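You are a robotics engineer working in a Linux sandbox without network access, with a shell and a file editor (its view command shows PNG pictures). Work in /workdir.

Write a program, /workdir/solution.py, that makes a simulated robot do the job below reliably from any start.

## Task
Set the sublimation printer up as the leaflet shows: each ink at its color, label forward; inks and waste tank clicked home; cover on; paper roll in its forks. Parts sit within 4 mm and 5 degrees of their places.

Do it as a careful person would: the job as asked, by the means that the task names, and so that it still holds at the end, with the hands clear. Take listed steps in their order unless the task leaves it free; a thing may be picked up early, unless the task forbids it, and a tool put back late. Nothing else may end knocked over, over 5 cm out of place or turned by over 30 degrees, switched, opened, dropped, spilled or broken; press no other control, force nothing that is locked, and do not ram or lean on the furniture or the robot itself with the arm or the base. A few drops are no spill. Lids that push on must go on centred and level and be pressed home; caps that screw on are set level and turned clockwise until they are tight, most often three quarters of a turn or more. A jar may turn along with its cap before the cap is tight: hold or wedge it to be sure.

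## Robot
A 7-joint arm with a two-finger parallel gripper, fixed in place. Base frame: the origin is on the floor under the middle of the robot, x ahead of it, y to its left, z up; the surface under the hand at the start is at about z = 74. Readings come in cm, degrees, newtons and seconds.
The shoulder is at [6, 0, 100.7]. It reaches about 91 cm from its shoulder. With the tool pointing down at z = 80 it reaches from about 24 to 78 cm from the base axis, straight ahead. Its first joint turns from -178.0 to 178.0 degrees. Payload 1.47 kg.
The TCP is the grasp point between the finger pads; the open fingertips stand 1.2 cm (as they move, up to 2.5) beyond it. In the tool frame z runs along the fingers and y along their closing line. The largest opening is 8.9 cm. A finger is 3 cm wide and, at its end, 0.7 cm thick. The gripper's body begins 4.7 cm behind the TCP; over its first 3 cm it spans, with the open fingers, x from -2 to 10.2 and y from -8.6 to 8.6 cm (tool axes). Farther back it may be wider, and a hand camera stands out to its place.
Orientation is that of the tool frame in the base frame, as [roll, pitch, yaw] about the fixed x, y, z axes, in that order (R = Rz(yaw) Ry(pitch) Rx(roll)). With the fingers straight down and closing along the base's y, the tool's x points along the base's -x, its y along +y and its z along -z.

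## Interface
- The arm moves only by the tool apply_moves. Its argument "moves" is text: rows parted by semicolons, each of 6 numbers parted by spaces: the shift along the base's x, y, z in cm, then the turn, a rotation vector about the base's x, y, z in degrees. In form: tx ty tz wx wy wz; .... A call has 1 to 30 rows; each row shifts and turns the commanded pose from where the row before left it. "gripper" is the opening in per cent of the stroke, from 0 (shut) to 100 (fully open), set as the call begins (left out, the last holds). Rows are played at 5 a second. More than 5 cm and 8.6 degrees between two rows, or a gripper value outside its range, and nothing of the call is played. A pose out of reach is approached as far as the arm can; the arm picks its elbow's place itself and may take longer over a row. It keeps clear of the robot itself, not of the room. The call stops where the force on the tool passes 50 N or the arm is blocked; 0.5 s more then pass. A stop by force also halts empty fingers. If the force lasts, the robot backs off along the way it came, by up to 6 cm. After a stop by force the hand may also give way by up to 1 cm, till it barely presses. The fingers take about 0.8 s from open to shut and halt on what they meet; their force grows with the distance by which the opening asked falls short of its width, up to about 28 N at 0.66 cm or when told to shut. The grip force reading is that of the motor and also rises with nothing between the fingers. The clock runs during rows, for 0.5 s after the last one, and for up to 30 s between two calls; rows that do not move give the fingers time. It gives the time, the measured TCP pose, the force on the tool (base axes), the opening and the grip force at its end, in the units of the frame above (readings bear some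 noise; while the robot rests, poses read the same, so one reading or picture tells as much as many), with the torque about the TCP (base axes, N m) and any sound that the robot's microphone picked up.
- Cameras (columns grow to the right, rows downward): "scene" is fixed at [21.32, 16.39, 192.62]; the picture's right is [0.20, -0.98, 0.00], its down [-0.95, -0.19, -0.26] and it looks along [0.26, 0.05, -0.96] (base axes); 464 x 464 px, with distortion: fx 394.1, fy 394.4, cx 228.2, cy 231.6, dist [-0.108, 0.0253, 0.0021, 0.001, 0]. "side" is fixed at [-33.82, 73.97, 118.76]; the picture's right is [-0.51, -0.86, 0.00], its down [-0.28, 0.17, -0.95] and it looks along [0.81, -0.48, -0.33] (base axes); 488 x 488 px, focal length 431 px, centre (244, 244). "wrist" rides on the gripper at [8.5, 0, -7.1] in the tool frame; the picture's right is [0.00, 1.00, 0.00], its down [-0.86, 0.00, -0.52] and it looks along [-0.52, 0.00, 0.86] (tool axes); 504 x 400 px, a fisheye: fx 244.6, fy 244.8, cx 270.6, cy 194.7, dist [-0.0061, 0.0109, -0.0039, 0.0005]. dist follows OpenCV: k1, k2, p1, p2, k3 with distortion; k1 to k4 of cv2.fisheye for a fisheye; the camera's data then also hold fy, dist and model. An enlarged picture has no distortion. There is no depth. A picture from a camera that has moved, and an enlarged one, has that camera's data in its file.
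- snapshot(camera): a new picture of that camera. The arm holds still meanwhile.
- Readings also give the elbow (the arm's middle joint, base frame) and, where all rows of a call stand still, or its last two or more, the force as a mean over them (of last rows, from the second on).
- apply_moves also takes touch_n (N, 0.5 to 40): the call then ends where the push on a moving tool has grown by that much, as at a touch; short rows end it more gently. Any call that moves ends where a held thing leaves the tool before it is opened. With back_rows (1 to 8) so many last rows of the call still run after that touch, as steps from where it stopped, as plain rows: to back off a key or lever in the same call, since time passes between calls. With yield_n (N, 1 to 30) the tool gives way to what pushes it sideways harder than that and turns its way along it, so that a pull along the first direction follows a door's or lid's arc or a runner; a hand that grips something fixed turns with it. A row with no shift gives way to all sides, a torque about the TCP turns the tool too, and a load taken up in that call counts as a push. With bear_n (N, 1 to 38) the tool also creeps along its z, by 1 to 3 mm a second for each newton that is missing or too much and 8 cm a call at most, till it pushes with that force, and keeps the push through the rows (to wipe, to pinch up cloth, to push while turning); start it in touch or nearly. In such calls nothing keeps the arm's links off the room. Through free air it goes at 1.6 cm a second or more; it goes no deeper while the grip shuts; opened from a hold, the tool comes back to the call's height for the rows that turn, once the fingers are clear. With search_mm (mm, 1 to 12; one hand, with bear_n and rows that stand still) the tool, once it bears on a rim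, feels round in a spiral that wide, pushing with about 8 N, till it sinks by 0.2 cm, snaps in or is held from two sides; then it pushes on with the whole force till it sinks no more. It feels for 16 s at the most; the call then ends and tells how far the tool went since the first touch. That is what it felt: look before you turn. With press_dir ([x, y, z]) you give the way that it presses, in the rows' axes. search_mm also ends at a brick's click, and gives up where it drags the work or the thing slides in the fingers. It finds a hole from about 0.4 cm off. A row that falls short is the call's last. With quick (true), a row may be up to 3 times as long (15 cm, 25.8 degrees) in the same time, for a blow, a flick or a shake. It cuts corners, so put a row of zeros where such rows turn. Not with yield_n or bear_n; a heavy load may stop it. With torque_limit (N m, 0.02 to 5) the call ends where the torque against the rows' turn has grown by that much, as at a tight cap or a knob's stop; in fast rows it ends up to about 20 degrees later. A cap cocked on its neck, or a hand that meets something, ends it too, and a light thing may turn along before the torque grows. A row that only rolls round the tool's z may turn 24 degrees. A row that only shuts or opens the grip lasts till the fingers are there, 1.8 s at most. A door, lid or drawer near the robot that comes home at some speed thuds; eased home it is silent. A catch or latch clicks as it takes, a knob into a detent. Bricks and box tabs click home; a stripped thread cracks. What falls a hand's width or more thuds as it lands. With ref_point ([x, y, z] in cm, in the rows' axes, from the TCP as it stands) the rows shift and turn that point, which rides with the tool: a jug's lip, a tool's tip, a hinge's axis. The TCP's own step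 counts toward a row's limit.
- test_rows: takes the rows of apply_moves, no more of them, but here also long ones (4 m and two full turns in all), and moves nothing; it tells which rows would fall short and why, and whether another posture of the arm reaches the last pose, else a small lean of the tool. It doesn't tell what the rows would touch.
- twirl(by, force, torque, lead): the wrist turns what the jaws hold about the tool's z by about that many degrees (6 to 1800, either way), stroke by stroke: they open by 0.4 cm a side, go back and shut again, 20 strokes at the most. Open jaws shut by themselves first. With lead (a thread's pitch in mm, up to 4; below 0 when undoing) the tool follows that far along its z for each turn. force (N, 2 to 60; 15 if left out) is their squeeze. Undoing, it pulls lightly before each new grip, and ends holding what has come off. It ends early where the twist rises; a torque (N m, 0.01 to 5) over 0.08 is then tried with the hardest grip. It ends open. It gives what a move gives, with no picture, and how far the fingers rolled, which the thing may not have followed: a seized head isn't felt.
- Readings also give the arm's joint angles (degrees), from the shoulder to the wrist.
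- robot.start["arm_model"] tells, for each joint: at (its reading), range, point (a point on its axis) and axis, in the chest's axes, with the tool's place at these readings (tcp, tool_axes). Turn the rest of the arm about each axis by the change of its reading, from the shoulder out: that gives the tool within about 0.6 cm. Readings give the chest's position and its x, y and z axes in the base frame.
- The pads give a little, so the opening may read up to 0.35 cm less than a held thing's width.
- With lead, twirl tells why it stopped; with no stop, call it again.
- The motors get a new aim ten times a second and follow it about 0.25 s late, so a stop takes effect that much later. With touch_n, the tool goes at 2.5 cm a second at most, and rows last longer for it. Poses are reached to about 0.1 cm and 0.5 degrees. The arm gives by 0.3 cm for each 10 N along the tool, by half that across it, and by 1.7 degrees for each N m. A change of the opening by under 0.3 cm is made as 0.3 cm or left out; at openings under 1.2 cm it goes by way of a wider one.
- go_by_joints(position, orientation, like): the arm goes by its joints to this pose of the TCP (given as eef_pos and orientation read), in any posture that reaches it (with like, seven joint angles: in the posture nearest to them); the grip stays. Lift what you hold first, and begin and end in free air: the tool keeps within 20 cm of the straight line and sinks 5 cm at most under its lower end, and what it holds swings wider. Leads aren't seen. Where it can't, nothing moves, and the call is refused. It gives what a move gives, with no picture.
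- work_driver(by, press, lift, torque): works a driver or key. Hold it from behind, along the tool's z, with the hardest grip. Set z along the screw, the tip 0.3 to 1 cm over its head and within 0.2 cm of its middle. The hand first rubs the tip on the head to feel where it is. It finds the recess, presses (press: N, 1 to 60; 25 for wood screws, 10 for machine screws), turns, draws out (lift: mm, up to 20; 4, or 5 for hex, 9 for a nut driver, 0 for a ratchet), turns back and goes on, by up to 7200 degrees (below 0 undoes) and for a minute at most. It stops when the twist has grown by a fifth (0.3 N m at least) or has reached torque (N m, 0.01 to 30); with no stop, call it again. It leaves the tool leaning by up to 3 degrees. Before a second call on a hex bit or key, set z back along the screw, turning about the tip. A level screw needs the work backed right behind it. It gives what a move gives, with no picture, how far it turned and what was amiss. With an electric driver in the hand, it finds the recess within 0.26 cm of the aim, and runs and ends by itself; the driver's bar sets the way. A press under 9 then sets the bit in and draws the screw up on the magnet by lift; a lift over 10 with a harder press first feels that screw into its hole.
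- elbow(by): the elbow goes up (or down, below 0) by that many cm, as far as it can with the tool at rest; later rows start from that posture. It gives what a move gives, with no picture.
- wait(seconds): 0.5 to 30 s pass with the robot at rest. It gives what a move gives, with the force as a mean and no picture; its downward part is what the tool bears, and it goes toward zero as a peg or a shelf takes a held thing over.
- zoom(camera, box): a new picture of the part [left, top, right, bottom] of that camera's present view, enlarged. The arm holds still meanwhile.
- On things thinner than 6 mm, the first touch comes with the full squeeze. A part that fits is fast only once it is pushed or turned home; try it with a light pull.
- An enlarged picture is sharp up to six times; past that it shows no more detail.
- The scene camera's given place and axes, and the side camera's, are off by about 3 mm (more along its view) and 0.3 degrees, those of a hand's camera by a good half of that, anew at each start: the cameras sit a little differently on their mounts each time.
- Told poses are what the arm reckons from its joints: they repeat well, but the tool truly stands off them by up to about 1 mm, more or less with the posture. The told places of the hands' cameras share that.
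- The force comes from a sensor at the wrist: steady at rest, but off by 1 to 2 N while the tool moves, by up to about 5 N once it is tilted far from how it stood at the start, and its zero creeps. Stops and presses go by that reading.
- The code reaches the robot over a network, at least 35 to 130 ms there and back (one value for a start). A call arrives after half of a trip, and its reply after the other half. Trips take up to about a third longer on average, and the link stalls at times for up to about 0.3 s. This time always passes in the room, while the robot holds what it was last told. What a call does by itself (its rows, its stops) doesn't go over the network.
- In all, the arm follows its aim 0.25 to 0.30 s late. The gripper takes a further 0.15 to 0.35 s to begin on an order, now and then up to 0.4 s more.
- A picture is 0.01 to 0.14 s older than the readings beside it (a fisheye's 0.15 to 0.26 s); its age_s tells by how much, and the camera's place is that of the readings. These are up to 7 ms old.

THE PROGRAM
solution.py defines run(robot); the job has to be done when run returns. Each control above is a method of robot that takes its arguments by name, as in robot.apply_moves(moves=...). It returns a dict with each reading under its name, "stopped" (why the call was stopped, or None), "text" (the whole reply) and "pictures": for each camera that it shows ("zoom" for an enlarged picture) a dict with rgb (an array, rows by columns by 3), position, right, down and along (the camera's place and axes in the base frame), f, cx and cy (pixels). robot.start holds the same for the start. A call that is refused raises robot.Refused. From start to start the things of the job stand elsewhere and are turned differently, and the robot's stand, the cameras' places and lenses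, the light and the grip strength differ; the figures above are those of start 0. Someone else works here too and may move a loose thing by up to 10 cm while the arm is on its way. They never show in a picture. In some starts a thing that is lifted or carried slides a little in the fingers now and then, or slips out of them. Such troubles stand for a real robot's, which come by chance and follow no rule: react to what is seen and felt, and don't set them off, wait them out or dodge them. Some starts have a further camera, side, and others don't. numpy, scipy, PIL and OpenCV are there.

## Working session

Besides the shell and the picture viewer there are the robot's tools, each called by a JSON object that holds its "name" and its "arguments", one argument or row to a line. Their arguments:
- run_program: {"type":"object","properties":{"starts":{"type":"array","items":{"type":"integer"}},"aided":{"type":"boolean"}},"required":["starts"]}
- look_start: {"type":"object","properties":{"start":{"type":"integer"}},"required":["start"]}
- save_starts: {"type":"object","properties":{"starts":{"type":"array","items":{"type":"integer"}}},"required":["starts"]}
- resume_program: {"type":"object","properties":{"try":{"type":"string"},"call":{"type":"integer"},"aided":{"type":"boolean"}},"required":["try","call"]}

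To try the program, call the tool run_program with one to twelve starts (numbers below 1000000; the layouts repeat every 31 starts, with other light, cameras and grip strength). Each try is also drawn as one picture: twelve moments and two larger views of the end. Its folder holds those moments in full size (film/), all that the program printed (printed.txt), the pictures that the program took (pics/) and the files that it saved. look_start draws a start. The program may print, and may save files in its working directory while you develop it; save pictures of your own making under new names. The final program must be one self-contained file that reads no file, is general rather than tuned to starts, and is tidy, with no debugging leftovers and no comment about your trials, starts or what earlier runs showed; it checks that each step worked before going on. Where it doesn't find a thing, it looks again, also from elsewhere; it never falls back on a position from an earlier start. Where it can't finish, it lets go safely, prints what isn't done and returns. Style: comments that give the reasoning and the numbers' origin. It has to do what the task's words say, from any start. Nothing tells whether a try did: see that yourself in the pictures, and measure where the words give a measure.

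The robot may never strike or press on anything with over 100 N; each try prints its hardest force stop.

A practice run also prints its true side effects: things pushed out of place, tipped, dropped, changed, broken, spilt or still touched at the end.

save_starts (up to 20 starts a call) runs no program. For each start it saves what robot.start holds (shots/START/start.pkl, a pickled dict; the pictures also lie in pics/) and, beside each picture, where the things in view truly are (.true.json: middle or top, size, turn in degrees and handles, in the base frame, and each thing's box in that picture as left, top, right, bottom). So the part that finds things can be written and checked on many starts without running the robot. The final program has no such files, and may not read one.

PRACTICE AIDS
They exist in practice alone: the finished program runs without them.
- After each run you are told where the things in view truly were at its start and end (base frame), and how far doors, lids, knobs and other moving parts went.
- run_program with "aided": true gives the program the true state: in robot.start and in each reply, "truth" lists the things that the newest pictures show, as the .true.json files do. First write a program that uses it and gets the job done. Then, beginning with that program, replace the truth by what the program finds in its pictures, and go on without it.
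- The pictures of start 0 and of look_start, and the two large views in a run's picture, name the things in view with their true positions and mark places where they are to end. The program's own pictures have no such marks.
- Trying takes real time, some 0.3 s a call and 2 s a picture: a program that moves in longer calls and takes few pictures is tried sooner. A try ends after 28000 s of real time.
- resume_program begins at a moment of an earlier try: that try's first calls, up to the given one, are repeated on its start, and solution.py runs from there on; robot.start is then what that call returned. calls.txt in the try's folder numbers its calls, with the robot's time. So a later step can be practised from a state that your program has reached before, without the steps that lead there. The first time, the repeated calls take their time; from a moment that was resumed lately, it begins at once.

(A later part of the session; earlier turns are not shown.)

```bash
cd /workdir; awk '/SABOTAGE yellow/{f=1} /ADVANCE cover/{f=0} f' runs/029_start18/log.txt | grep -E "yellow|stopped|label" | awk '!/match/ || $7>0.42' | cut -c1-150 | head -40; echo ....;  awk '/SABOTAGE cover/{f=1} f' runs/029_start18/log.txt | grep -E "cover|stopped|label" | awk '!/match/ || $6>0.5' | cut -c1-150 | head -60
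```

```text
[469] SABOTAGE yellow ink leg 6 of 7 [ -8.54  -7.73  17.74 -10.7  -11.67  10.94]
[473] >>> yellow ink: dropped on purpose
[478]   match yellow ink v47 loose 0.67 [ -6.69 -15.61   4.47  -0.91   0.16  -0.39]
[478]   survey yellow ink None
[478] ADVANCE yellow ink
[478]   match yellow ink v54 loose 0.67 [ -6.68 -15.61   4.51  -0.91   0.16  -0.38]
[478]   survey yellow ink None
[502]   match yellow ink v58 level 0.85 [ -6.45 -15.32   1.11  -0.99   0.15   0.  ]
[502]   match yellow ink v58 loose 0.84 [ -6.57 -15.38   0.66  -0.98   0.16   0.07]
[506]   match yellow ink v59 level 0.44 [ -6.73 -16.76   1.1   -0.98   0.19  -0.  ]
[506]   match yellow ink v59 level 0.55 [ -6.49 -15.67   1.1   -1.     0.04  -0.  ]
[506]   match yellow ink v59 loose 0.80 [ -6.24 -15.46   1.43  -1.     0.01   0.04]
[512]   match yellow ink v60 level 0.43 [ -6.28 -13.94   1.1   -1.    -0.08  -0.  ]
[512]   match yellow ink v60 level 0.89 [ -6.37 -15.25   1.11  -0.99   0.15   0.  ]
[512]   match yellow ink v60 loose 0.56 [ -5.84 -15.32   4.51 178.48 -63.46 172.07]
[569] >>> yellow ink: it isn't to be seen
[575]   match yellow ink v78 loose 0.66 [ -6.69 -15.61   4.5   -0.91   0.16  -0.39]
[575]   survey yellow ink None
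[575] ADVANCE yellow ink
[575]   match yellow ink v85 loose 0.67 [ -6.69 -15.61   4.48  -0.91   0.16  -0.39]
[575]   survey yellow ink None
[597]   match yellow ink v89 loose 0.85 [ -6.49 -15.36   0.81  -0.99   0.16   0.06]
[603]   match yellow ink v90 level 0.66 [ -6.46 -15.28   1.11  -0.99   0.15   0.  ]
[603]   match yellow ink v90 level 0.67 [ -6.47 -15.39   1.12  -0.99   0.16   0.  ]
[603]   match yellow ink v90 loose 0.82 [ -6.26 -15.44   1.44  -1.     0.     0.04]
[608]   match yellow ink v91 level 0.90 [ -6.39 -15.22   1.11  -0.99   0.15   0.  ]
[608]   match yellow ink v91 loose 0.90 [ -6.4  -15.23   1.05  -0.99   0.15   0.01]
[661] >>> yellow ink: it isn't to be seen
[666]   match yellow ink v109 level 0.43 [ -5.83 -14.38   2.5   90.03   0.04 -99.36]
[666]   match yellow ink v109 loose 0.82 [ -6.77 -15.58   4.42 176.69 -60.28 173.45]
[666]   survey yellow ink None
[666] ADVANCE yellow ink
[666]   match yellow ink v116 loose 0.75 [ -6.36 -15.33   4.34  -0.92   0.11  -0.38]
[666]   survey yellow ink None
[694]   match yellow ink v121 loose 0.69 [ -6.16 -14.64   1.38  -1.     0.04   0.02]
[694]   match yellow ink v121 loose 0.68 [ -6.14 -14.47   1.36  -1.     0.02   0.03]
[699]   match yellow ink v122 level 0.89 [ -6.37 -15.24   1.11  -0.99   0.15   0.  ]
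[699]   match yellow ink v122 loose 0.88 [ -6.33 -15.24   1.13  -0.99   0.15   0.01]
[752] >>> yellow ink: it isn't to be seen
[758]   match yellow ink v140 loose 0.84 [ -6.79 -15.57   4.34 176.61 -60.27 173.55]
....
[1295] SABOTAGE cover leg 3 of 6 [-19.98  -0.09  20.26  -0.04  -0.85  20.9 ]
[1300] >>> cover: dropped on purpose
[1306]   match cover v257 level 0.57 [ -6.8   -5.47  14.1   90.14   0.1  -90.08]
[1306]   match cover v257 level 0.55 [ -6.81  -5.4   14.1   90.14   0.1  -88.21]
[1306]   match cover v257 level 0.59 [-13.11  -5.95  11.45  -0.02  -0.06  90.  ]
[1306]   match cover v257 loose 0.59 [-12.15  -6.26  14.62  -3.14  -2.12  85.23]
[1306]   match cover v257 loose 0.75 [-11.79  -6.16  14.46  -8.77  -2.52  89.28]
[1306]   match cover v257 loose 0.52 [-9.78 -5.12 12.53 -0.74  2.    0.31]
[1306]   match cover v258 loose 0.53 [-9.97 -6.43 11.42  0.84 -1.11 -0.35]
[1306]   match cover v259 level 0.56 [-13.44  -5.55  10.7   -0.04  -0.06  91.82]
[1306]   match cover v259 level 0.55 [-13.28  -5.63  10.7   -0.02  -0.03  88.74]
[1306]   match cover v259 level 0.58 [-13.25  -5.67  11.45  -0.06  -0.06  92.86]
[1306]   match cover v259 level 0.58 [-12.96  -5.77  11.45  -0.1   -0.05  88.61]
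[1306]   match cover v259 loose 0.63 [-12.24  -6.16  14.57  -3.37   0.13  92.23]
[1306]   match cover v259 loose 0.51 [-12.05  -6.35  14.49  -5.77   0.42  96.8 ]
[1306]   match cover v261 level 0.65 [ 14.17  -5.67  16.6  179.95  -0.08  90.23]
[1306]   match cover v261 level 0.62 [ 14.17  -5.67  16.6  179.94  -0.08  90.25]
[1306]   survey cover [-11.79  -6.16  14.46  -8.77  -2.52  89.28]
[1306] ADVANCE cover
[1335]   NOT confirmed cover
[1335] >>> cover: it isn't where it was
[1340]   match cover v265 level 0.56 [-13.54  -5.63  10.7   -0.01  -0.06  85.2 ]
[1340]   match cover v265 level 0.62 [-13.33  -5.84  10.7   -0.03  -0.08  89.99]
[1340]   match cover v265 level 0.53 [-13.36  -5.78  11.45  -0.01  -0.08  85.34]
[1340]   match cover v265 level 0.68 [-13.1   -5.76  11.45  -0.03  -0.06  90.01]
[1340]   match cover v265 loose 0.61 [-12.15  -6.27  14.63  -3.35  -1.99  84.96]
[1340]   match cover v265 loose 0.75 [-11.79  -6.16  14.46  -8.77  -2.49  89.29]
[1340]   match cover v267 level 0.60 [-13.42  -5.54  10.7   -0.03  -0.05  91.47]
[1340]   match cover v267 level 0.51 [-13.51  -5.66  10.7   -0.04  -0.01  95.75]
[1340]   match cover v267 level 0.59 [-13.24  -5.66  11.45  -0.06  -0.06  92.27]
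[1340]   match cover v267 level 0.56 [-12.97  -5.77  11.45  -0.11  -0.05  88.67]
[1340]   match cover v267 loose 0.63 [-12.25  -6.15  14.54  -3.44   0.06  92.17]
[1340]   match cover v267 loose 0.53 [-11.91  -6.37  14.51  -6.03  -0.38  85.4 ]
[1340]   match cover v269 level 0.65 [14.29 -6.07 10.7  -0.06 -0.08 90.15]
[1340]   match cover v269 level 0.68 [14.29 -5.43 10.7  -0.1  -0.07 90.2 ]
[1340]   survey cover [-11.79  -6.16  14.46  -8.77  -2.49  89.29]
[1340] ADVANCE cover
[1368]   NOT confirmed cover
[1368] >>> cover: it isn't where it was
[1374]   match cover v273 level 0.56 [-13.52  -5.63  10.7   -0.02  -0.07  85.19]
[1374]   match cover v273 level 0.59 [-13.33  -5.84  10.7   -0.04  -0.09  89.98]
[1374]   match cover v273 level 0.53 [-13.34  -5.77  11.45  -0.02  -0.09  85.38]
[1374]   match cover v273 level 0.59 [-13.11  -5.95  11.45  -0.03  -0.08  89.99]
[1374]   match cover v273 loose 0.52 [-9.59 -5.24 13.15 -0.97  1.73  0.29]
[1374]   match cover v275 level 0.60 [-13.43  -5.54  10.7   -0.04  -0.05  91.51]
[1374]   match cover v275 level 0.53 [-13.51  -5.67  10.7   -0.04  -0.02  95.75]
[1374]   match cover v275 level 0.57 [-13.32  -5.65  11.45  -0.06  -0.08  93.8 ]
[1374]   match cover v275 level 0.55 [-12.96  -5.76  11.45  -0.11  -0.07  88.67]
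[1374]   match cover v276 level 0.51 [ -5.05  -5.67  16.6  179.96  -0.05  89.41]
[1374]   match cover v277 level 0.64 [14.29 -6.07 10.7  -0.05 -0.08 90.12]
[1374]   match cover v277 level 0.68 [14.29 -5.43 10.7  -0.1  -0.07 90.2 ]
[1374]   survey cover [14.29 -5.43 10.7  -0.1  -0.07 90.2 ]
[1374] ADVANCE cover
[1401]   NOT confirmed cover
[1401] >>> cover: it isn't where it was
[1404]   match cover v281 level 0.53 [ -6.8   -5.47  14.1   90.14   0.09 -90.1 ]
[1404]   match cover v281 level 0.57 [ -6.82  -5.4   14.1   90.13   0.09 -88.18]
[1404]   match cover v281 level 0.52 [-13.36  -5.77  11.45  -0.01  -0.07  85.38]
[1404]   match cover v281 level 0.58 [-13.11  -5.95  11.45  -0.02  -0.06  90.  ]
[1404]   match cover v281 loose 0.53 [-9.6  -5.24 13.15 -1.27  1.77  0.35]
```

```bash
cd /workdir && ls && ls runs | tail -20 && cat tools/build.sh && wc -l src/* && cat src/00_header.py src/80_scene.py
```

```text
__pycache__
pics
runs
shots
solution.py
src
start0
tools
026_start35
026_start40
026_start5
026_start57
027_start62
027_start63
027_start64
027_start65
027_start72
027_start75
028_start70
028_start73
028_start77
028_start79
028_start80
028_start81
029_start1
029_start10
029_start18
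029_start2
#!/bin/bash
cd /workdir
cat src/[0-9]*.py | python -c "import sys;print(sys.stdin.read().rstrip())" > solution.py
[ "$1" = final ] || cat tools/trace.py >> solution.py
[ "$1" = sab ] && cat tools/sabotage.py >> solution.py
python -m py_compile solution.py && wc -l solution.py
    14 src/00_header.py
   123 src/10_geometry.py
   141 src/20_arm.py
   103 src/30_shapes.py
   270 src/40_vision.py
   184 src/50_things.py
   227 src/60_robot.py
   222 src/70_plans.py
   410 src/80_scene.py
   266 src/90_job.py
  1960 total
"""Set up the sublimation printer in the leaflet's order: inks, cover, waste tank, paper roll.

Seeing: there is no depth, so each thing is found by its colour and then measured by fitting the
edges of its known shape to enlarged pictures, first from overhead and then with the hand's camera.

Planning: the inks lie on their sides and must end upright, label forward. One slanted grasp does
that where the arm can reach it; otherwise the part is first laid on the printer's top, turned so
that a second grasp can. Every grasp and path is checked against boxes round the things in the room.

Working: each step begins with a close look at the part and does the one thing that it needs next,
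so the same look also checks the step before. Parts are lowered by touch, and inks and tank are
pressed till they click. After any trouble the bench is looked over anew and the step is repeated.
"""

# ----------------------------------------------------------------------------
# Knowing where things are.
# ----------------------------------------------------------------------------

FOUND, SURE = 0.45, 0.65  # a match scores 0.7 to 0.95 on the thing itself, and up to 0.5 on a shadow
LEVEL = (0.5, 0.5, 0.05, 0.3, 0.3, 5)  # how a thing that stands on a known surface may differ from a guess
LOOSE = (0.5, 0.5, 0.6, 4, 4, 5)  # and one whose support isn't known
# The directions from which the hand's camera may look at a thing.
DOME = np.array([Z] + [apply(turn(Z, a) @ turn(Y, t), Z) for t in (20, 36, 52) for a in range(0, 360, 30)])
# Where it looks for a lost part: all round the printer and on its top.
LOOKOUTS = [(-9, 17), (9, 17), (-25, 8), (-25, -10), (25, 8), (25, -10), (-9, -18), (9, -18), (-8, -2), (8, -2),
            (-38, 8), (-38, -12), (-35, 23), (38, 8), (38, -12), (35, 23)]
# Till the printer is found the hand stays above the tallest thing near by, which is its forks at 15.6 cm.
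UNKNOWN_BENCH = Box((-200, 200), (-200, 200), (0, BENCH_HEIGHT + 19))


def spread_out(where, reach, step, yaws, centre):
    """Batches of poses near a pose: shifted on a level grid, and one batch for each turn about the centre."""
    steps = grid(*[np.arange(-reach, reach + 0.01, step)] * 2, [0])
    return [np.array([shift(centre + s) @ turn(Z, yaw) @ shift(-centre) @ where for s in steps]) for yaw in yaws]


def slid_grasp(view, kind, grasp, width, taken_at):
    """The tool's pose in a held thing's frame, if the view shows that this has changed; else None.

    The pads fix all but a slide along them, which gravity drives, and a turn between them.
    """
    pivot = view.tool @ shift(0, 0, fingertip(width) - 1.0)
    rest = inverse(pivot) @ view.tool @ inverse(grasp)
    downs = -np.array([taken_at[2, :3], view.tool[2, :3]])  # in the tool's axes, as it was taken and now
    slides = grid(np.arange(-2, 2.1, 0.2), [0], np.arange(-2, 2.1, 0.2))
    slides = slides[(slides @ downs.T).max(axis=1) > 0.65 * length(slides) - 0.25]
    slides = slides[np.argsort(length(slides))]
    slides = np.roll(slides, len(slides) // 2, axis=0)  # no slide in the middle, as rate_edges wants
    expected = max(view.rate_edges(kind.shape, (pivot @ rest)[None], 0.1)[1].sum(), 30)

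    def rate(changes, slack):
        """Each edge point that is met counts for a change, each that is missed against it, and so does its size."""
        met, in_sight = view.rate_edges(kind.shape, pivot @ np.array([nudge(v) for v in changes]) @ rest, slack)
        return (met - 0.35) * in_sight.sum() / expected - 0.04 * length(changes[:, :3]) - 0.006 * length(changes[:, 3:])

    def best_change(angles):
        starts, fits = [], []
        for angle in angles:
            changes = np.c_[slides, np.tile([0, angle, 0], (len(slides), 1))]
            scores = rate(changes, 0.1)
            starts.append((scores.max(), changes[scores.argmax()]))
        for start in [np.zeros(6)] + [change for _, change in sorted(starts, key=lambda pair: -pair[0])[:5]]:
            v, share = fit(kind.shape, [view], lambda v, _: inverse(view.camera) @ pivot @ nudge(start + v) @ rest,
                           (0.5, 0.05, 0.5, 0.5, 1.2, 0.5), (0.2, 0.12, 0.08))
            fits.append((start + v, share))
        return max(fits, key=lambda pair: rate(pair[0][None], 0.05)[0])

    change, share = best_change((-1, 0, 1))
    if share < 0.75:  # a small turn looks much like a slide, so it is only considered where no slide fits well
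        change, share = best_change(range(-30, 31, 3))
    moved = length(apply(nudge(change) @ rest, kind.surface) - apply(rest, kind.surface)).max()
    # So near the lens the measure is good to about 3 mm; a smaller change isn't believed.
    return inverse(pivot @ nudge(change) @ rest) @ view.tool if share > 0.4 and moved > 0.38 else None


class Scene:
    """The printer and the parts, as last seen."""

    def __init__(self, driver):
        self.driver = driver
        self.printer = None
        self.measured = False  # the printer's pose is good to a millimetre, and the slots' colours are read
        self.parts = job_parts()
        self.cradle = Part("cradle", CRADLE)
        self.first_views = self.last_views = []  # from overhead

    def others(self, but):
        return [thing for thing in self.parts + [self.cradle] if thing is not but and thing.pose is not None]

    def obstacles(self, but=None):
        fixed = [box.at(self.printer) for box in PRINTER_BOXES + KEEP_OUT]
        return fixed + [box for thing in self.others(but) for box in thing.boxes()]

    def airspace(self, but=None):
        """The obstacles for a long move, which also stays above anything that may lie on the bench unseen."""
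        return self.obstacles(but) + [Box((-46, 52), (-24, 23), (0, 4.5), self.printer)]

    def blinds(self, but=None):
        """What may hide a thing; shrunk a little, so that what lies on it isn't taken for hidden."""
        fixed = PRINTER_BOXES[2:] if but is PRINTER else PRINTER_BOXES
        loose = [box for thing in self.others(but) for box in thing.boxes(-0.2)]
        return [box.at(self.printer, -0.1) for box in fixed] + loose

    def park(self):
        """Draw the arm in, high up and to the side where it hides least of the bench from overhead."""
        driver = self.driver
        camera = camera_pose(driver.cameras["scene"])
        if self.printer is None:
            obstacles = [UNKNOWN_BENCH]
            middle = camera[:3, 3] + camera[:3, 2] * (BENCH_HEIGHT - camera[2, 3]) / camera[2, 2]
            points = middle + grid(np.arange(-40, 41, 8), np.arange(-40, 41, 8), [4])
            points = points[length((points - driver.arm.shoulder)[:, :2]) > 28]
        else:
            obstacles = self.airspace()
            points = apply(self.printer, grid(np.arange(-45, 51, 6), np.arange(-22, 23, 5.5), [2]))
        q = np.array([[a, *DRAWN_IN, np.clip(driver.joints[6], -150, 150)] for a in range(-130, 111, 10)], float)
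        tools, joints, _ = driver.arm.forward(q)
        balls = np.concatenate([driver.arm.links(joints), apply(tools, [(0, 0, 0), (0, 0, -12)])], axis=1)
        off_ray = length(np.cross(balls[:, :, None] - camera[:3, 3], unit(points - camera[:3, 3])))
        cost = 12 * (off_ray < 9).any(axis=1).mean(axis=1) + driver.effort(q)
        room = driver.clearance(q, obstacles, driver.opening, None)
        driver.travel_to_any(q[room > 3][np.argsort(cost[room > 3])], obstacles)

    def look(self, points, distance, prices=0.0, but=None):
        """Take the hand's camera to where it sees the points; prices are those of the dome's directions."""
        blinds, tools, costs = self.blinds(but), [], []
        for way, price in zip(DOME, prices + np.zeros(len(DOME))):
            eye = points.mean(axis=0) + distance * way
            if np.isfinite(price):
                price += 4 * np.any([box.hides(eye, points) for box in blinds], axis=0).mean()
                for spin in range(0, 360, 45):
                    # Aimed 8 degrees low, so that the target shows above the fingers.
                    camera = pose(axes_from(-way, X), eye) @ turn(Z, spin) @ turn(X, -8)
                    tools.append(camera @ inverse(self.driver.mount))
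                    costs.append(price)
        self.driver.go_to_any(np.array(tools), costs, self.airspace())
        return self.driver.zoom("wrist", points.mean(axis=0) + 1.35 * (points - points.mean(axis=0)))

    # -- the printer

    def match_printer(self, view, batches, slack):
        """The best (score, pose) of the printer, which stands level, from guesses that are slack cm off."""
        def adjust(guess):
            return refit(PRINTER.shape, [view], guess, (1, 1, 0.05, 0.05, 0.05, 3),
                         reaches=slack * np.array([2, 1.3, 0.8, 0.5]))
        return best_match(view, PRINTER.shape, PRINTER.look, batches, adjust, slack)

    def find_printer(self):
        """Find the printer by its dark ink bay from overhead, or else with the hand's camera; then measure it."""
        driver, self.printer = self.driver, None
        places = grid(np.arange(-30, 100, 0.7), np.arange(-90, 90, 0.7), [BENCH_HEIGHT])
        places = places[np.abs(length((places - driver.arm.shoulder)[:, :2]) - 52) < 30]
        for bearing in (None, 0, 40, -40, 80, -80):
            if bearing is None:
                self.park()
                view = driver.zoom("scene")
            else:
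                driver.travel(np.array([bearing, *DRAWN_IN[:4], 45, 0.0]), [UNKNOWN_BENCH])
                view = driver.zoom("wrist")
            score, found = self.match_printer(view, guesses(view, PRINTER, PRINTER.look, PRINTER.rests, places), 0.6)
            if score > 0.55:
                self.printer = found
                self.measure_printer()
                self.measured = True
                return
        raise Trouble("the printer isn't to be seen")

    def measure_printer(self):
        """Fit the printer and the hand camera's seat together, from three sides."""
        driver = self.driver
        driver.mount_error = np.eye(4)
        views, sightings = [], []
        for x, side in ((-8, (-0.5, -0.3)), (0, (0, -0.6)), (8, (0.5, -0.3))):
            corners = grid((x - 8, x + 8), (-10, 3), [DECK])
            prices = 4 * length((DOME @ self.printer[:3, :3])[:, :2] - side)
            view = self.look(apply(self.printer, corners), 26, prices).behind(self.blinds(PRINTER))
            batches = spread_out(self.printer, 1.5, 0.3, (-1, 0, 1), self.printer[:3, 3])
            score, found = self.match_printer(view, batches, 0.25)
            if score < FOUND:
                raise Trouble("the printer isn't where it seemed to be")
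            self.printer = found
            alone, _ = refit(PRINTER.shape, [view], found, np.ones(6), found @ shift(0, 0, DECK))
            views.append(view)
            sightings.append((view, corners, apply(inverse(view.camera) @ alone, corners)))

        def place(v, view):
            return inverse(view.tool @ nudge(v[:6]) @ inverse(view.tool) @ view.camera) @ self.printer @ nudge(v[6:])

        def misses(v):
            """In standard deviations; each view places its corners to about 1 mm."""
            return np.concatenate([v / spread] + [(apply(place(v, view), corners) - seen).ravel() / 0.1
                                                  for view, corners, seen in sightings])

        # The spreads: the camera's seat as the data sheet gives it; the printer stands level.
        spread = np.array([0.17] * 6 + [0.5, 0.5, 0.3, 0.05, 0.05, 1])
        # The printer's lines lie 2 mm apart, so the views must first agree roughly, or the wrong ones are paired.
        rough = least_squares(misses, np.zeros(12)).x
        fine, share = fit(PRINTER.shape, views, lambda v, view: place(rough + v, view), spread, (0.2, 0.12, 0.08))
        if share < 0.6:
            raise Trouble("the views of the printer don't agree")
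        driver.mount_error, self.printer = nudge((rough + fine)[:6]), self.printer @ nudge((rough + fine)[6:])
        self.read_slots(views)

    def read_slots(self, views):
        """Give each ink the slot whose label has its colour."""
        shades = np.zeros((4, 4))
        for view, (slot, x), (ink, colour) in itertools.product(views, enumerate(SLOT_XS), enumerate(INK_COLOURS)):
            label = apply(self.printer, grid(x + np.linspace(-0.8, 0.8, 5), np.linspace(-10.6, -9.4, 5), [DECK]))
            if colour != "black" and view.sees(label).all():  # black gets the slot that is left
                shades[ink, slot] += view.values(view.mark(colour), label).mean()
        slots = max(itertools.permutations(range(4)), key=lambda order: shades[range(4), order].sum())
        if shades[range(4), slots][1:].min() < 0.15:
            raise Trouble("the slots' colours can't be read")
        for part in self.parts:
            if part.kind is INK:
                part.home = shift(SLOT_XS[slots[INK_COLOURS.index(part.look.colour)]], ROW_Y, RIM - SLOT_DEPTH)
        # From left to right, so that the hand always has empty slots under it.
        self.parts[:4] = sorted(self.parts[:4], key=lambda part: part.home[0, 3])

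    # -- the parts

    def match(self, part, view, batches, spread, earlier=()):
        """The best (score, pose) of a part among the guesses; earlier views help to fix its depth."""
        view = view.behind(self.blinds(part))

        def adjust(guess):
            return refit(part.kind.shape, [view] + [old.behind(self.blinds(part)) for old in earlier], guess, spread)
        return best_match(view, part.kind.shape, part.look, batches, adjust)

    def confirm(self, part, view, earlier=()):
        """Fit a part near where it is thought to be; gives whether it is there."""
        yaws = (-2, 0, 2) if part.kind.yaw_step < 6 else (-6, 0, 6)
        middle = apply(part.pose, part.kind.middle)
        starts = [part.pose]
        if part.kind is INK and part.look.colour == "black" and not part.facing_known and part.pose[2, 2] < 0.5:
            starts.append(part.pose @ shift(0, 0, INK.top) @ turn(X, 180))  # from afar its two ends look alike
        fits = []
        for start in starts:
            batches = spread_out(start, 0.75, 0.25, yaws, middle)
            if part.level:  # worth a little more, as it takes less to explain
                score, found = self.match(part, view, batches, LEVEL, earlier)
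                fits.append((score + 0.12, score, found, True))
            else:
                batches += [shift(0, 0, rise) @ poses for rise in (-0.8, -0.4, 0.4) for poses in batches]
            score, found = self.match(part, view, batches, LOOSE, earlier)
            fits.append((score, score, found, False))
        fits = [entry for entry in fits if entry[1] > FOUND]
        if fits:
            *_, found, part.level = max(fits, key=lambda entry: entry[0])
            part.put(found)
        return bool(fits)

    def ways_to_lie(self, part, anyhow):
        """Sets of (rests, grid of places, spread) for a loose thing, the likeliest first; None for its seat."""
        kind = part.kind
        places = grid(np.arange(-45, 54, 0.35), np.arange(-23, 33, 0.35), [0])
        under = (np.abs(places[:, :2]) < (18, 11.5)).all(axis=1)
        over_bay = places[PRINTER_BOXES[1].distance(places + RIM * Z) < 3]
        bench, deck = apply(self.printer, places[~under]), apply(self.printer, places[under] + DECK * Z)
        rim, caps = (apply(self.printer, over_bay + height * Z) for height in (RIM, RIM + INK.top - SLOT_DEPTH))
        on_cradle = [shift(0, 0, 0.9) @ kind.rests[0]] if kind is ROLL else []
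        yield [(kind.rests[:1] + on_cradle, bench, LEVEL)]
        if part.handled:
            yield [(kind.rests[1:], bench, LEVEL), (kind.rests, deck, LEVEL), (kind.rests, rim, LEVEL),
                   (kind.rests[:1], caps, LOOSE), (None, None, LOOSE)]
            yield [(kind.slants, deck, LOOSE), (kind.slants, bench, LOOSE)]
        elif anyhow:
            yield [(kind.rests[1:], bench, LEVEL)]

    def as_at_first(self, points):
        """Whether some points look from overhead as they did before anything was moved."""
        for first, last in zip(self.first_views, self.last_views):
            if (first.sees(points) & last.sees(points)).all():
                change = np.abs(first.values(first.log, points) - last.values(last.log, points)).max(axis=1)
                return np.mean(change > 0.2) < 0.3  # the arm's shadow makes less of a difference
        return False

    def possible(self, part, where, seated):
        """Not off the bench or inside another thing, not twice disproved from near by, and no piece of the room."""
        kind = part.kind
        solids = [box.at(self.printer, -0.3) for box in KEEP_OUT + PRINTER_BOXES * (not seated)]
        solids += [box for thing in self.others(part) if {kind, thing.kind} not in ({ROLL, CRADLE}, {COVER, INK})
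                   for box in thing.boxes(-0.2)]
        points = apply(where, kind.middle + 0.6 * (kind.surface - kind.middle))
        below = apply(inverse(self.printer) @ where, kind.middle) * [1, 1, 0] - Z
        return (BENCH.distance(below) < -0.5 and gaps(points[None], 0.0, solids)[0] > 0
                and len(part.misses_at(where)) < 2 and not (part.handled and self.as_at_first(points)))

    def candidates(self, part, view, rests, places, spread):
        """Fitted (score, pose) of a part that lies on the places; with no places, in its seat or any free slot."""
        kind, seated = part.kind, places is None
        if seated:
            homes = [other.home for other in self.parts if other.kind is kind and not other.done]
            batches = [spread_out(self.printer @ shift(0, 0, rise) @ home, 0.5, 0.25, [0], np.zeros(3))[0]
                       for home in homes for rise in np.arange(0, part.entry, 0.6)]
        else:
            mark = apply(kind.rests[0], part.look.middle)[2] * Z
            places = places[view.behind(self.blinds(part)).sees(places + mark)]
            batches = guesses(view, kind, part.look, rests, places) if len(places) and rests else []
        batches = [poses for poses in batches if self.possible(part, poses[len(poses) // 2], seated)]
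        matches = [self.match(part, view, batches, spread)]
        score, found = matches[0]
        if 0.25 < score < 0.8:  # the colour may have led to the right place but not to the right yaw
            batches = spread_out(found, 0.75, 0.25, (-14, -7, 7, 14), apply(found, part.look.middle))
            matches.append(self.match(part, view, batches, spread))
        return [(score, found) for score, found in matches if score > FOUND and self.possible(part, found, seated)]

    def recognise(self, part, views, anyhow=False):
        """Search views for a part whose place isn't known: the best (score, pose, whether it lies level)."""
        best = (0.0, None, True)
        for ways in self.ways_to_lie(part, anyhow):
            for view, (rests, places, spread) in itertools.product(views, ways):
                for score, found in self.candidates(part, view, rests, places, spread):
                    if score > best[0]:
                        best = score, found, spread is LEVEL and part.kind is not ROLL
            if best[0] >= SURE:
                break
        return best

    def survey(self):
        """Look over the bench from overhead, in six enlarged pictures, for all loose things."""
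        driver = self.driver
        self.park()
        driver.scene_error = np.eye(4)
        view = driver.zoom("scene", apply(self.printer, grid((-20, 20), (-13, 13), [DECK])))
        batches = spread_out(self.printer, 1.5, 0.3, [0], self.printer[:3, 3])
        score, found = self.match_printer(view.behind(self.blinds(PRINTER)), batches, 0.3)
        if score < FOUND:
            self.measured = False
            raise Trouble("the printer isn't where it was")
        driver.scene_error = self.printer @ inverse(found)  # the overhead camera is off by up to 1 cm at the bench
        ring = np.array([(21 * np.cos(a), 17 * np.sin(a), 2) for a in np.arange(12) * np.pi / 6])
        middles = grid((-32, 0, 32), (-11, 11), [0])
        views = [driver.zoom("scene", apply(self.printer, ring + middle)) for middle in middles]
        self.first_views, self.last_views = self.first_views or views, views
        # The black things come last, when the others can no longer be mistaken for them.
        loose = sorted((thing for thing in self.parts + [self.cradle] if not thing.done),
                       key=lambda thing: (thing.look.colour == "black", thing.kind is INK))
        for thing in loose:
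            if thing.pose is not None:
                points = apply(thing.pose, thing.kind.surface)
                view = max(views, key=lambda view: view.behind(self.blinds(thing)).sees(points).mean())
                known, level = thing.pose, thing.level  # kept if they hold, as the hand's camera saw it better
                thing.pose, thing.level = known if self.confirm(thing, view) else None, level
        for thing in sorted(loose, key=lambda thing: thing.handled):
            if thing.pose is None:
                score, found, level = self.recognise(thing, views)
                if score >= SURE or not thing.misses:  # once misled, leave a faint match to the hand's camera
                    thing.find(found, level)
        for view in views:
            view.cache.clear()
        roll = self.parts[-1].pose
        if self.cradle.pose is None and roll is not None and roll[2, 3] < self.printer[2, 3] + 5:
            self.cradle.pose = shift(0, 0, self.printer[2, 3] - roll[2, 3]) @ roll  # hidden under the roll

    def search(self, part):
        """Find a part that has got lost: from overhead, then with the hand's camera, from its last place outward."""
        self.survey()
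        if part.pose is not None:
            return
        lookouts, best = LOOKOUTS, (0.0, None, True)
        if part.last_place is not None:
            last = apply(inverse(self.printer), part.last_place)[:2]
            lookouts = sorted([last, *LOOKOUTS], key=lambda place: length(place - last))
        for x, y in lookouts:
            height = DECK + 2 if abs(x) < 18 and abs(y) < 11.5 else 1
            try:
                view = self.look(apply(self.printer, grid((x - 9, x + 9), (y - 5, y + 5), [height])), 34)
            except NoWay:
                continue
            best = max(best, self.recognise(part, [view], part.setbacks > 0), key=lambda match: match[0])
            if best[0] >= SURE:
                break
        part.find(*best[1:])
        if part.pose is None:
            part.misses = []  # a place may have been ruled out wrongly
            raise Trouble("it isn't to be seen")

    def read_label(self, part, view):
        """Tell an ink's front from its back by the narrow side in view: black print on white, or blank case."""
        eye = apply(inverse(part.pose), view.eye)
        side = np.sign(eye[1])
        zone = apply(part.pose, grid(np.linspace(-0.75, 0.75, 11), [2.5 * side], np.linspace(2.6, 5.2, 19)))
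        zone = zone[view.behind(self.blinds(part)).sees(zone)]
        if (abs(eye[1]) - 2.5) / length(eye) < 0.22 or len(zone) < 70:
            return
        # The print spans 0.8 to 1.2 in logarithms, the blank side under 0.2; anything between is left open.
        contrast = np.ptp(np.percentile(view.values(view.log, zone).min(axis=1), (6, 90)))
        if not 0.25 < contrast < 0.6:
            part.facing_known = True
            if (contrast > 0.4) != (side < 0):
                part.pose = part.pose @ turn(Z, 180)

    def inspect(self, part):
        """Look at a part from near by, from another side than any that showed too little, and measure it."""
        points = apply(part.pose, part.kind.surface)
        points = points[points[:, 2] > points[:, 2].max() - 3.5]  # the rest may be in the printer
        prices = 2 * np.abs(DOME[:, 2] - 0.85)  # a slant shows heights too
        unread = part.kind is INK and not part.facing_known
        if unread:
            sideways = np.abs(DOME @ part.pose[:3, 1])
            prices = np.where(sideways > 0.4, 3 * np.maximum(0.55 - sideways, 0), 6.0)
            points = np.vstack([points, apply(part.pose, grid((-0.5, 0.5), (-2.6, 2.6), np.linspace(3, 5, 6)))])
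        for way in part.misses_at(part.pose):
            prices = prices + 3 * (DOME @ way > 0.87)
        view = self.look(points, 21 + np.ptp(part.kind.surface, axis=0).max() / 2.2, prices, part)
        middle = apply(part.pose, part.kind.middle)
        if not self.confirm(part, view):
            part.misses.append((middle, unit(view.eye - middle)))
            part.pose = None
            raise Trouble("it isn't where it was")
        if unread:
            self.read_label(part, view)
            if not part.facing_known:
                part.misses.append((middle, unit(view.eye - middle)))
                raise Unsure("its label can't be read from here")
        return view

    def offset(self, part):
        """How a part differs from its home: shift (printer's axes) and angle, symmetries allowed for."""
        local = inverse(self.printer @ part.home) @ part.pose
        flips = (0,) if part.kind is INK else (0, 180)
        angle = min(length(difference(turn(Z, flip), local)[3:]) for flip in flips)
        return apply(local, part.kind.middle) - part.kind.middle, angle
```

```bash
cd /workdir && cat src/90_job.py
```

```text
# ----------------------------------------------------------------------------
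# The job.
# ----------------------------------------------------------------------------

STEPS = 100  # an untroubled job takes about 25
SETBACKS = 10  # a part is given up after so many steps that failed
# The spiral finds a hole from 0.4 cm off. Failing that, a part is tried again at these offsets across the
# fingers' closing line; along that line the pads fix it.
TRIES = (0, 0, 0.6, -0.6)
FAILURES = (Trouble, ValueError, IndexError)  # a fit that breaks down on an odd picture is a failed step too


class Job:
    def __init__(self, robot):
        self.driver = Driver(robot)
        self.scene = Scene(self.driver)
        self.planner = Planner(self.driver)
        self.held = None  # the part in the fingers, how it is held and where it was taken

    def hold(self, grasp):
        """Note the tool's pose in the held part's frame."""
        self.held.grasp = grasp
        self.driver.load = apply(inverse(grasp), self.held.part.kind.surface)

    def let_go(self, where):
        """Open the fingers a little, and note where the part is left (None: it has to be looked for)."""
        driver, held = self.driver, self.held
        self.held = driver.load = None
        held.part.last_place = driver.tool[:3, 3]
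        held.part.put(where)
        driver.set_opening(max(driver.opening, held.width) + RELEASE_OPENING)

    def check_grip(self):
        if abs(self.driver.opening - self.held.width) > 0.45:
            raise Trouble("it isn't in the fingers")

    def rise(self, least=0.0):
        """Go straight up till the hand and its load are clear of everything."""
        driver = self.driver
        obstacles = self.scene.airspace(self.held and self.held.part)
        heights = least + np.arange(0, 13, 2)
        tools = np.array([shift(0, 0, h) @ driver.tool for h in heights])
        room = hand_gaps(tools, [driver.opening], obstacles, 2.2)
        if self.held:
            room = np.minimum(room, gaps(apply(tools, driver.load), 0.0, obstacles))
        best = np.argmax(np.minimum(room, 2.2))
        if heights[best]:
            driver.glide(tools[best], step=1.5)

    def take(self, part, view):
        """Plan, go over the part, look once more, take it and lift it; gives the goal it was taken for."""
        driver, scene = self.driver, self.scene
        plans = self.planner.transfer(part, scene.printer, scene.obstacles(part))
        if not plans:
            raise Trouble("there is no way to take it")
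        driver.set_opening(plans[0].width + SPARE_OPENING)
        plan = plans[driver.travel_to_any([plan.hover for plan in plans], scene.airspace())]
        driver.set_opening(plan.width + SPARE_OPENING)
        planned = part.pose
        points = apply(planned, part.kind.middle + 1.3 * (part.kind.surface - part.kind.middle))
        if not scene.confirm(part, driver.zoom("wrist", points), [view]):
            raise Trouble("it has been moved")
        start = part.pose @ inverse(planned) @ plan.start
        if hand_gaps(start[None], [plan.width, driver.opening], scene.obstacles(part), -0.15)[0] < -0.15:
            raise Trouble("it doesn't lie as planned")
        driver.settle_at(shift(0, 0, driver.tool[2, 3] - start[2, 3]) @ start)
        if driver.glide(start, touch_n=TOUCH):
            raise Trouble("the hand met something on its way down")
        driver.settle_at(start)
        driver.set_opening(0)
        self.held = SimpleNamespace(part=part, width=plan.width, start=start, hover=plan.hover)
        self.hold(inverse(part.pose) @ start)
        part.handled, part.misses = True, []
        self.check_grip()
        driver.rows(np.array([0, 0, 1.5, 0, 0, 0]), step=0.5)
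        self.rise(4)
        self.check_grip()
        return plan.goal

    def look_in_hand(self):
        """Measure how the held part sits; gives whether it has slid."""
        held = self.held
        self.check_grip()
        kind = held.part.kind
        where = self.driver.tool @ inverse(held.grasp)
        view = self.driver.zoom("wrist", apply(where, kind.middle + 1.3 * (kind.surface - kind.middle)))
        grasp = slid_grasp(view, kind, held.grasp, held.width, held.start)
        if grasp is not None:
            self.hold(grasp)
        return grasp is not None

    def carry(self, goals):
        """Bring the held part over one of the goals; gives the plan."""
        held = self.held
        plans = self.planner.placings(held.part.kind, held.grasp, held.width, goals, self.scene.obstacles(held.part))
        if not plans:
            raise Trouble("it can't be set down the way it is held")
        return plans[self.driver.travel_to_any([plan.above for plan in plans], self.scene.airspace(held.part))]

    def lower(self, plan, end):
        """Lower the held part towards the tool pose at which it would be home; gives whether it got in."""
        driver, entry = self.driver, plan.goal.entry
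        driver.settle_at(shift(0, 0, entry + 1.4) @ end)
        # Where it is to rest on something, aim lower, so that the touch ends the move.
        driver.glide(shift(0, 0, plan.drop or -0.8) @ end, touch_n=TOUCH, step=0.25)
        # A part that clicks is caught by its slot once it is 1 cm in; the others must reach their seat.
        enough = end[2, 3] + max(plan.drop + 0.55, entry - 1.0 if self.held.part.clicks else 0)
        self.check_grip()
        while entry and driver.tool[2, 3] > enough:  # it bears on a rim
            sunk = driver.feel_in()
            self.check_grip()
            if sunk < 0.4:
                return False
        return True

    def set_down(self, goals):
        """Carry the held part to one of the goals, lower it till it bears or is deep enough, and let go."""
        driver, held, part = self.driver, self.held, self.held.part
        plan = self.carry(goals)
        for across in TRIES:
            if self.look_in_hand():
                plan = self.carry(goals)
            goal = plan.goal
            end = goal.pose @ held.grasp
            if self.lower(plan, shift(across * np.cross(Z, end[:3, 1])) @ end):
                break
            driver.rows(np.array([0, 0, end[2, 3] + goal.entry + 2.5 - driver.tool[2, 3], 0, 0, 0]), step=1.0)
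        else:
            raise Trouble("it doesn't go in")
        height = driver.tool[2, 3] - end[2, 3]
        if plan.drop and height < plan.drop - 0.1:  # lower down the fingers have no room to open
            driver.rows(np.array([0, 0, plan.drop - height, 0, 0, 0]), step=0.3)
        self.let_go(shift(0, 0, max(height, plan.drop) if plan.drop else 0) @ goal.pose)
        part.level = not goal.entry
        part.felt_home = bool(goal.entry) and not part.clicks
        if goal.entry:
            part.seatings += 1
            part.facing_known = False  # an ink's label is read once more in the slot, before it is pressed
        self.rise(3)

    def put_back(self):
        """Set the held part down where it was taken, by the way it came."""
        driver, held = self.driver, self.held
        driver.travel(held.hover, self.scene.airspace(held.part))
        driver.settle_at(shift(0, 0, driver.tool[2, 3] - held.start[2, 3]) @ held.start)
        driver.glide(shift(0, 0, -0.5) @ held.start, touch_n=TOUCH, step=0.4)
        self.let_go(held.part.pose)
        self.rise(3)

    def press(self, part):
        """Push a part down with the shut fingertips, in short steps, till its catch clicks."""
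        driver, scene = self.driver, self.scene
        top = scene.printer @ part.home @ shift(0, 0, part.kind.top)
        proud = scene.offset(part)[0][2]
        turns = grid(range(0, 360, 30), (0, 10, -10, 20, -20))
        ends = np.array([top @ turn(Z, yaw) @ turn(X, 180 + tilt) @ shift(0, 0, -fingertip(0)) for yaw, tilt in turns])
        good = hand_gaps(ends, [0], scene.obstacles(part), 0.25) >= 0.25
        driver.set_opening(0)
        ends, tilts = ends[good], np.abs(turns[good, 1])
        end = ends[driver.go_to_any(shift(0, 0, proud + 3.5) @ ends, tilts / 15, scene.airspace())]
        driver.settle_at(shift(0, 0, proud + 1.0) @ end)
        unloaded = driver.force
        driver.glide(end, touch_n=TOUCH, step=0.3)
        for _ in range(25):
            force = driver.force - unloaded
            # Catches take up to 35 N, and the robot stops at 50. A step of 0.1 cm adds 3.3 N at most.
            if driver.heard_click() or force[2] > 40:
                break
            if driver.tool[2, 3] < end[2, 3] - 0.8:
                part.put(None)
                raise Trouble("there is nothing under the fingers")
            # The loaded arm bends and drags the part sideways, which would jam it; so give way to that.
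            driver.rows(np.r_[0.035 * force[:2], -np.clip((43 - force[2]) / 33, 0.1, 0.4), 0, 0, 0], step=0.25)
        height = driver.tool[2, 3] - end[2, 3]
        part.done = driver.heard_click() and height < 0.5
        part.felt_home = part.done or height < 0.1  # with no click, it must also be seen to be home
        part.put(scene.printer @ part.home @ shift(0, 0, 0 if part.felt_home else height))
        driver.rows(np.array([0, 0, 2.0 + 0.07 * max(force[2], 0), 0, 0, 0]), step=1.0)  # the arm gave 0.7 mm a newton
        self.rise(1)

    def advance(self, part):
        """Look at a part and do the next thing that it needs."""
        scene = self.scene
        if part.pose is None:
            scene.search(part)
        self.driver.set_opening(FULL_OPENING)
        view = scene.inspect(part)
        miss, angle = scene.offset(part)
        # The task allows 4 mm and 5 degrees. A catch holds its part closer than that. For the loose parts 0.7 mm
        # are kept for what the camera may be off, and a cover with one end on the bay's frame leans by 3.3 degrees.
        # If such a part is felt home again and again and still looks off, the camera is trusted less.
        leeway = np.clip(0.7 + 0.3 * part.seatings, 1, 1.6)
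        aside, turned = (0.8, 8) if part.clicks else (0.33 * leeway, 2.5 * leeway)
        in_line = length(miss[:2]) < aside and angle < turned
        part.done = part.felt_home = part.felt_home and in_line and miss[2] < 0.5  # depth is better felt than seen
        if part.done:
            return
        if part.clicks and in_line and miss[2] < part.entry - 0.4:
            self.press(part)
        else:
            goal = self.take(part, view)
            self.set_down(home_goals(part, scene.printer) if goal.entry else [goal])

    def recover(self):
        """After trouble: get clear, and put what is still held back where it lay."""
        driver, held = self.driver, self.held
        driver.call("wait", seconds=0.5)
        if held and abs(driver.opening - held.width) > 0.45:
            self.let_go(None)
        if self.scene.printer is not None:
            self.rise()
        if self.held:
            self.put_back()

    def next_part(self):
        """The part to work on: any ink while one is missing, then the others in the leaflet's order."""
        left = [part for part in self.scene.parts if not part.done]
        inks = [part for part in left if part.kind is INK]
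        return min(inks or left[:1], key=lambda part: part.setbacks // 3, default=None)

    def work(self):
        """Advance one part after another; at first, and after trouble, look over the whole bench."""
        scene, upset, checked = self.scene, True, False
        for _ in range(STEPS):
            part = self.next_part()
            if part is None and not checked:  # the cover lies loose, and the arm has passed it since
                part, checked = scene.parts[4], True
                part.done, part.seatings = False, 3  # it has passed once, so only a plain miss counts
            if part is None or part.setbacks >= SETBACKS:
                break
            try:
                if upset:
                    self.recover()
                    if not scene.measured:
                        scene.find_printer()
                    scene.survey()
                    upset = False
                else:
                    self.advance(part)
            except FAILURES as trouble:
                print(f"{part.name}: {trouble}")
                part.setbacks += 1
                upset = not isinstance(trouble, Unsure)

    def leave(self):
        """End with empty hands, clear of everything."""
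        for step in (self.recover, self.lay_down, self.scene.park):
            try:
                step()
            except FAILURES as trouble:
                print(f"Leaving: {trouble}")

    def lay_down(self):
        """The last resort for a part that is still held: lower it till it bears, and open."""
        if self.held:
            self.driver.rows(np.array([0, 0, -30.0, 0, 0, 0]), touch_n=TOUCH)
            self.let_go(None)
            self.rise(5)


def run(robot):
    job = Job(robot)
    job.work()
    job.leave()
    missing = [part.name for part in job.scene.parts if not part.done]
    print("Not done: " + ", ".join(missing) if missing else "The printer is set up.")
```

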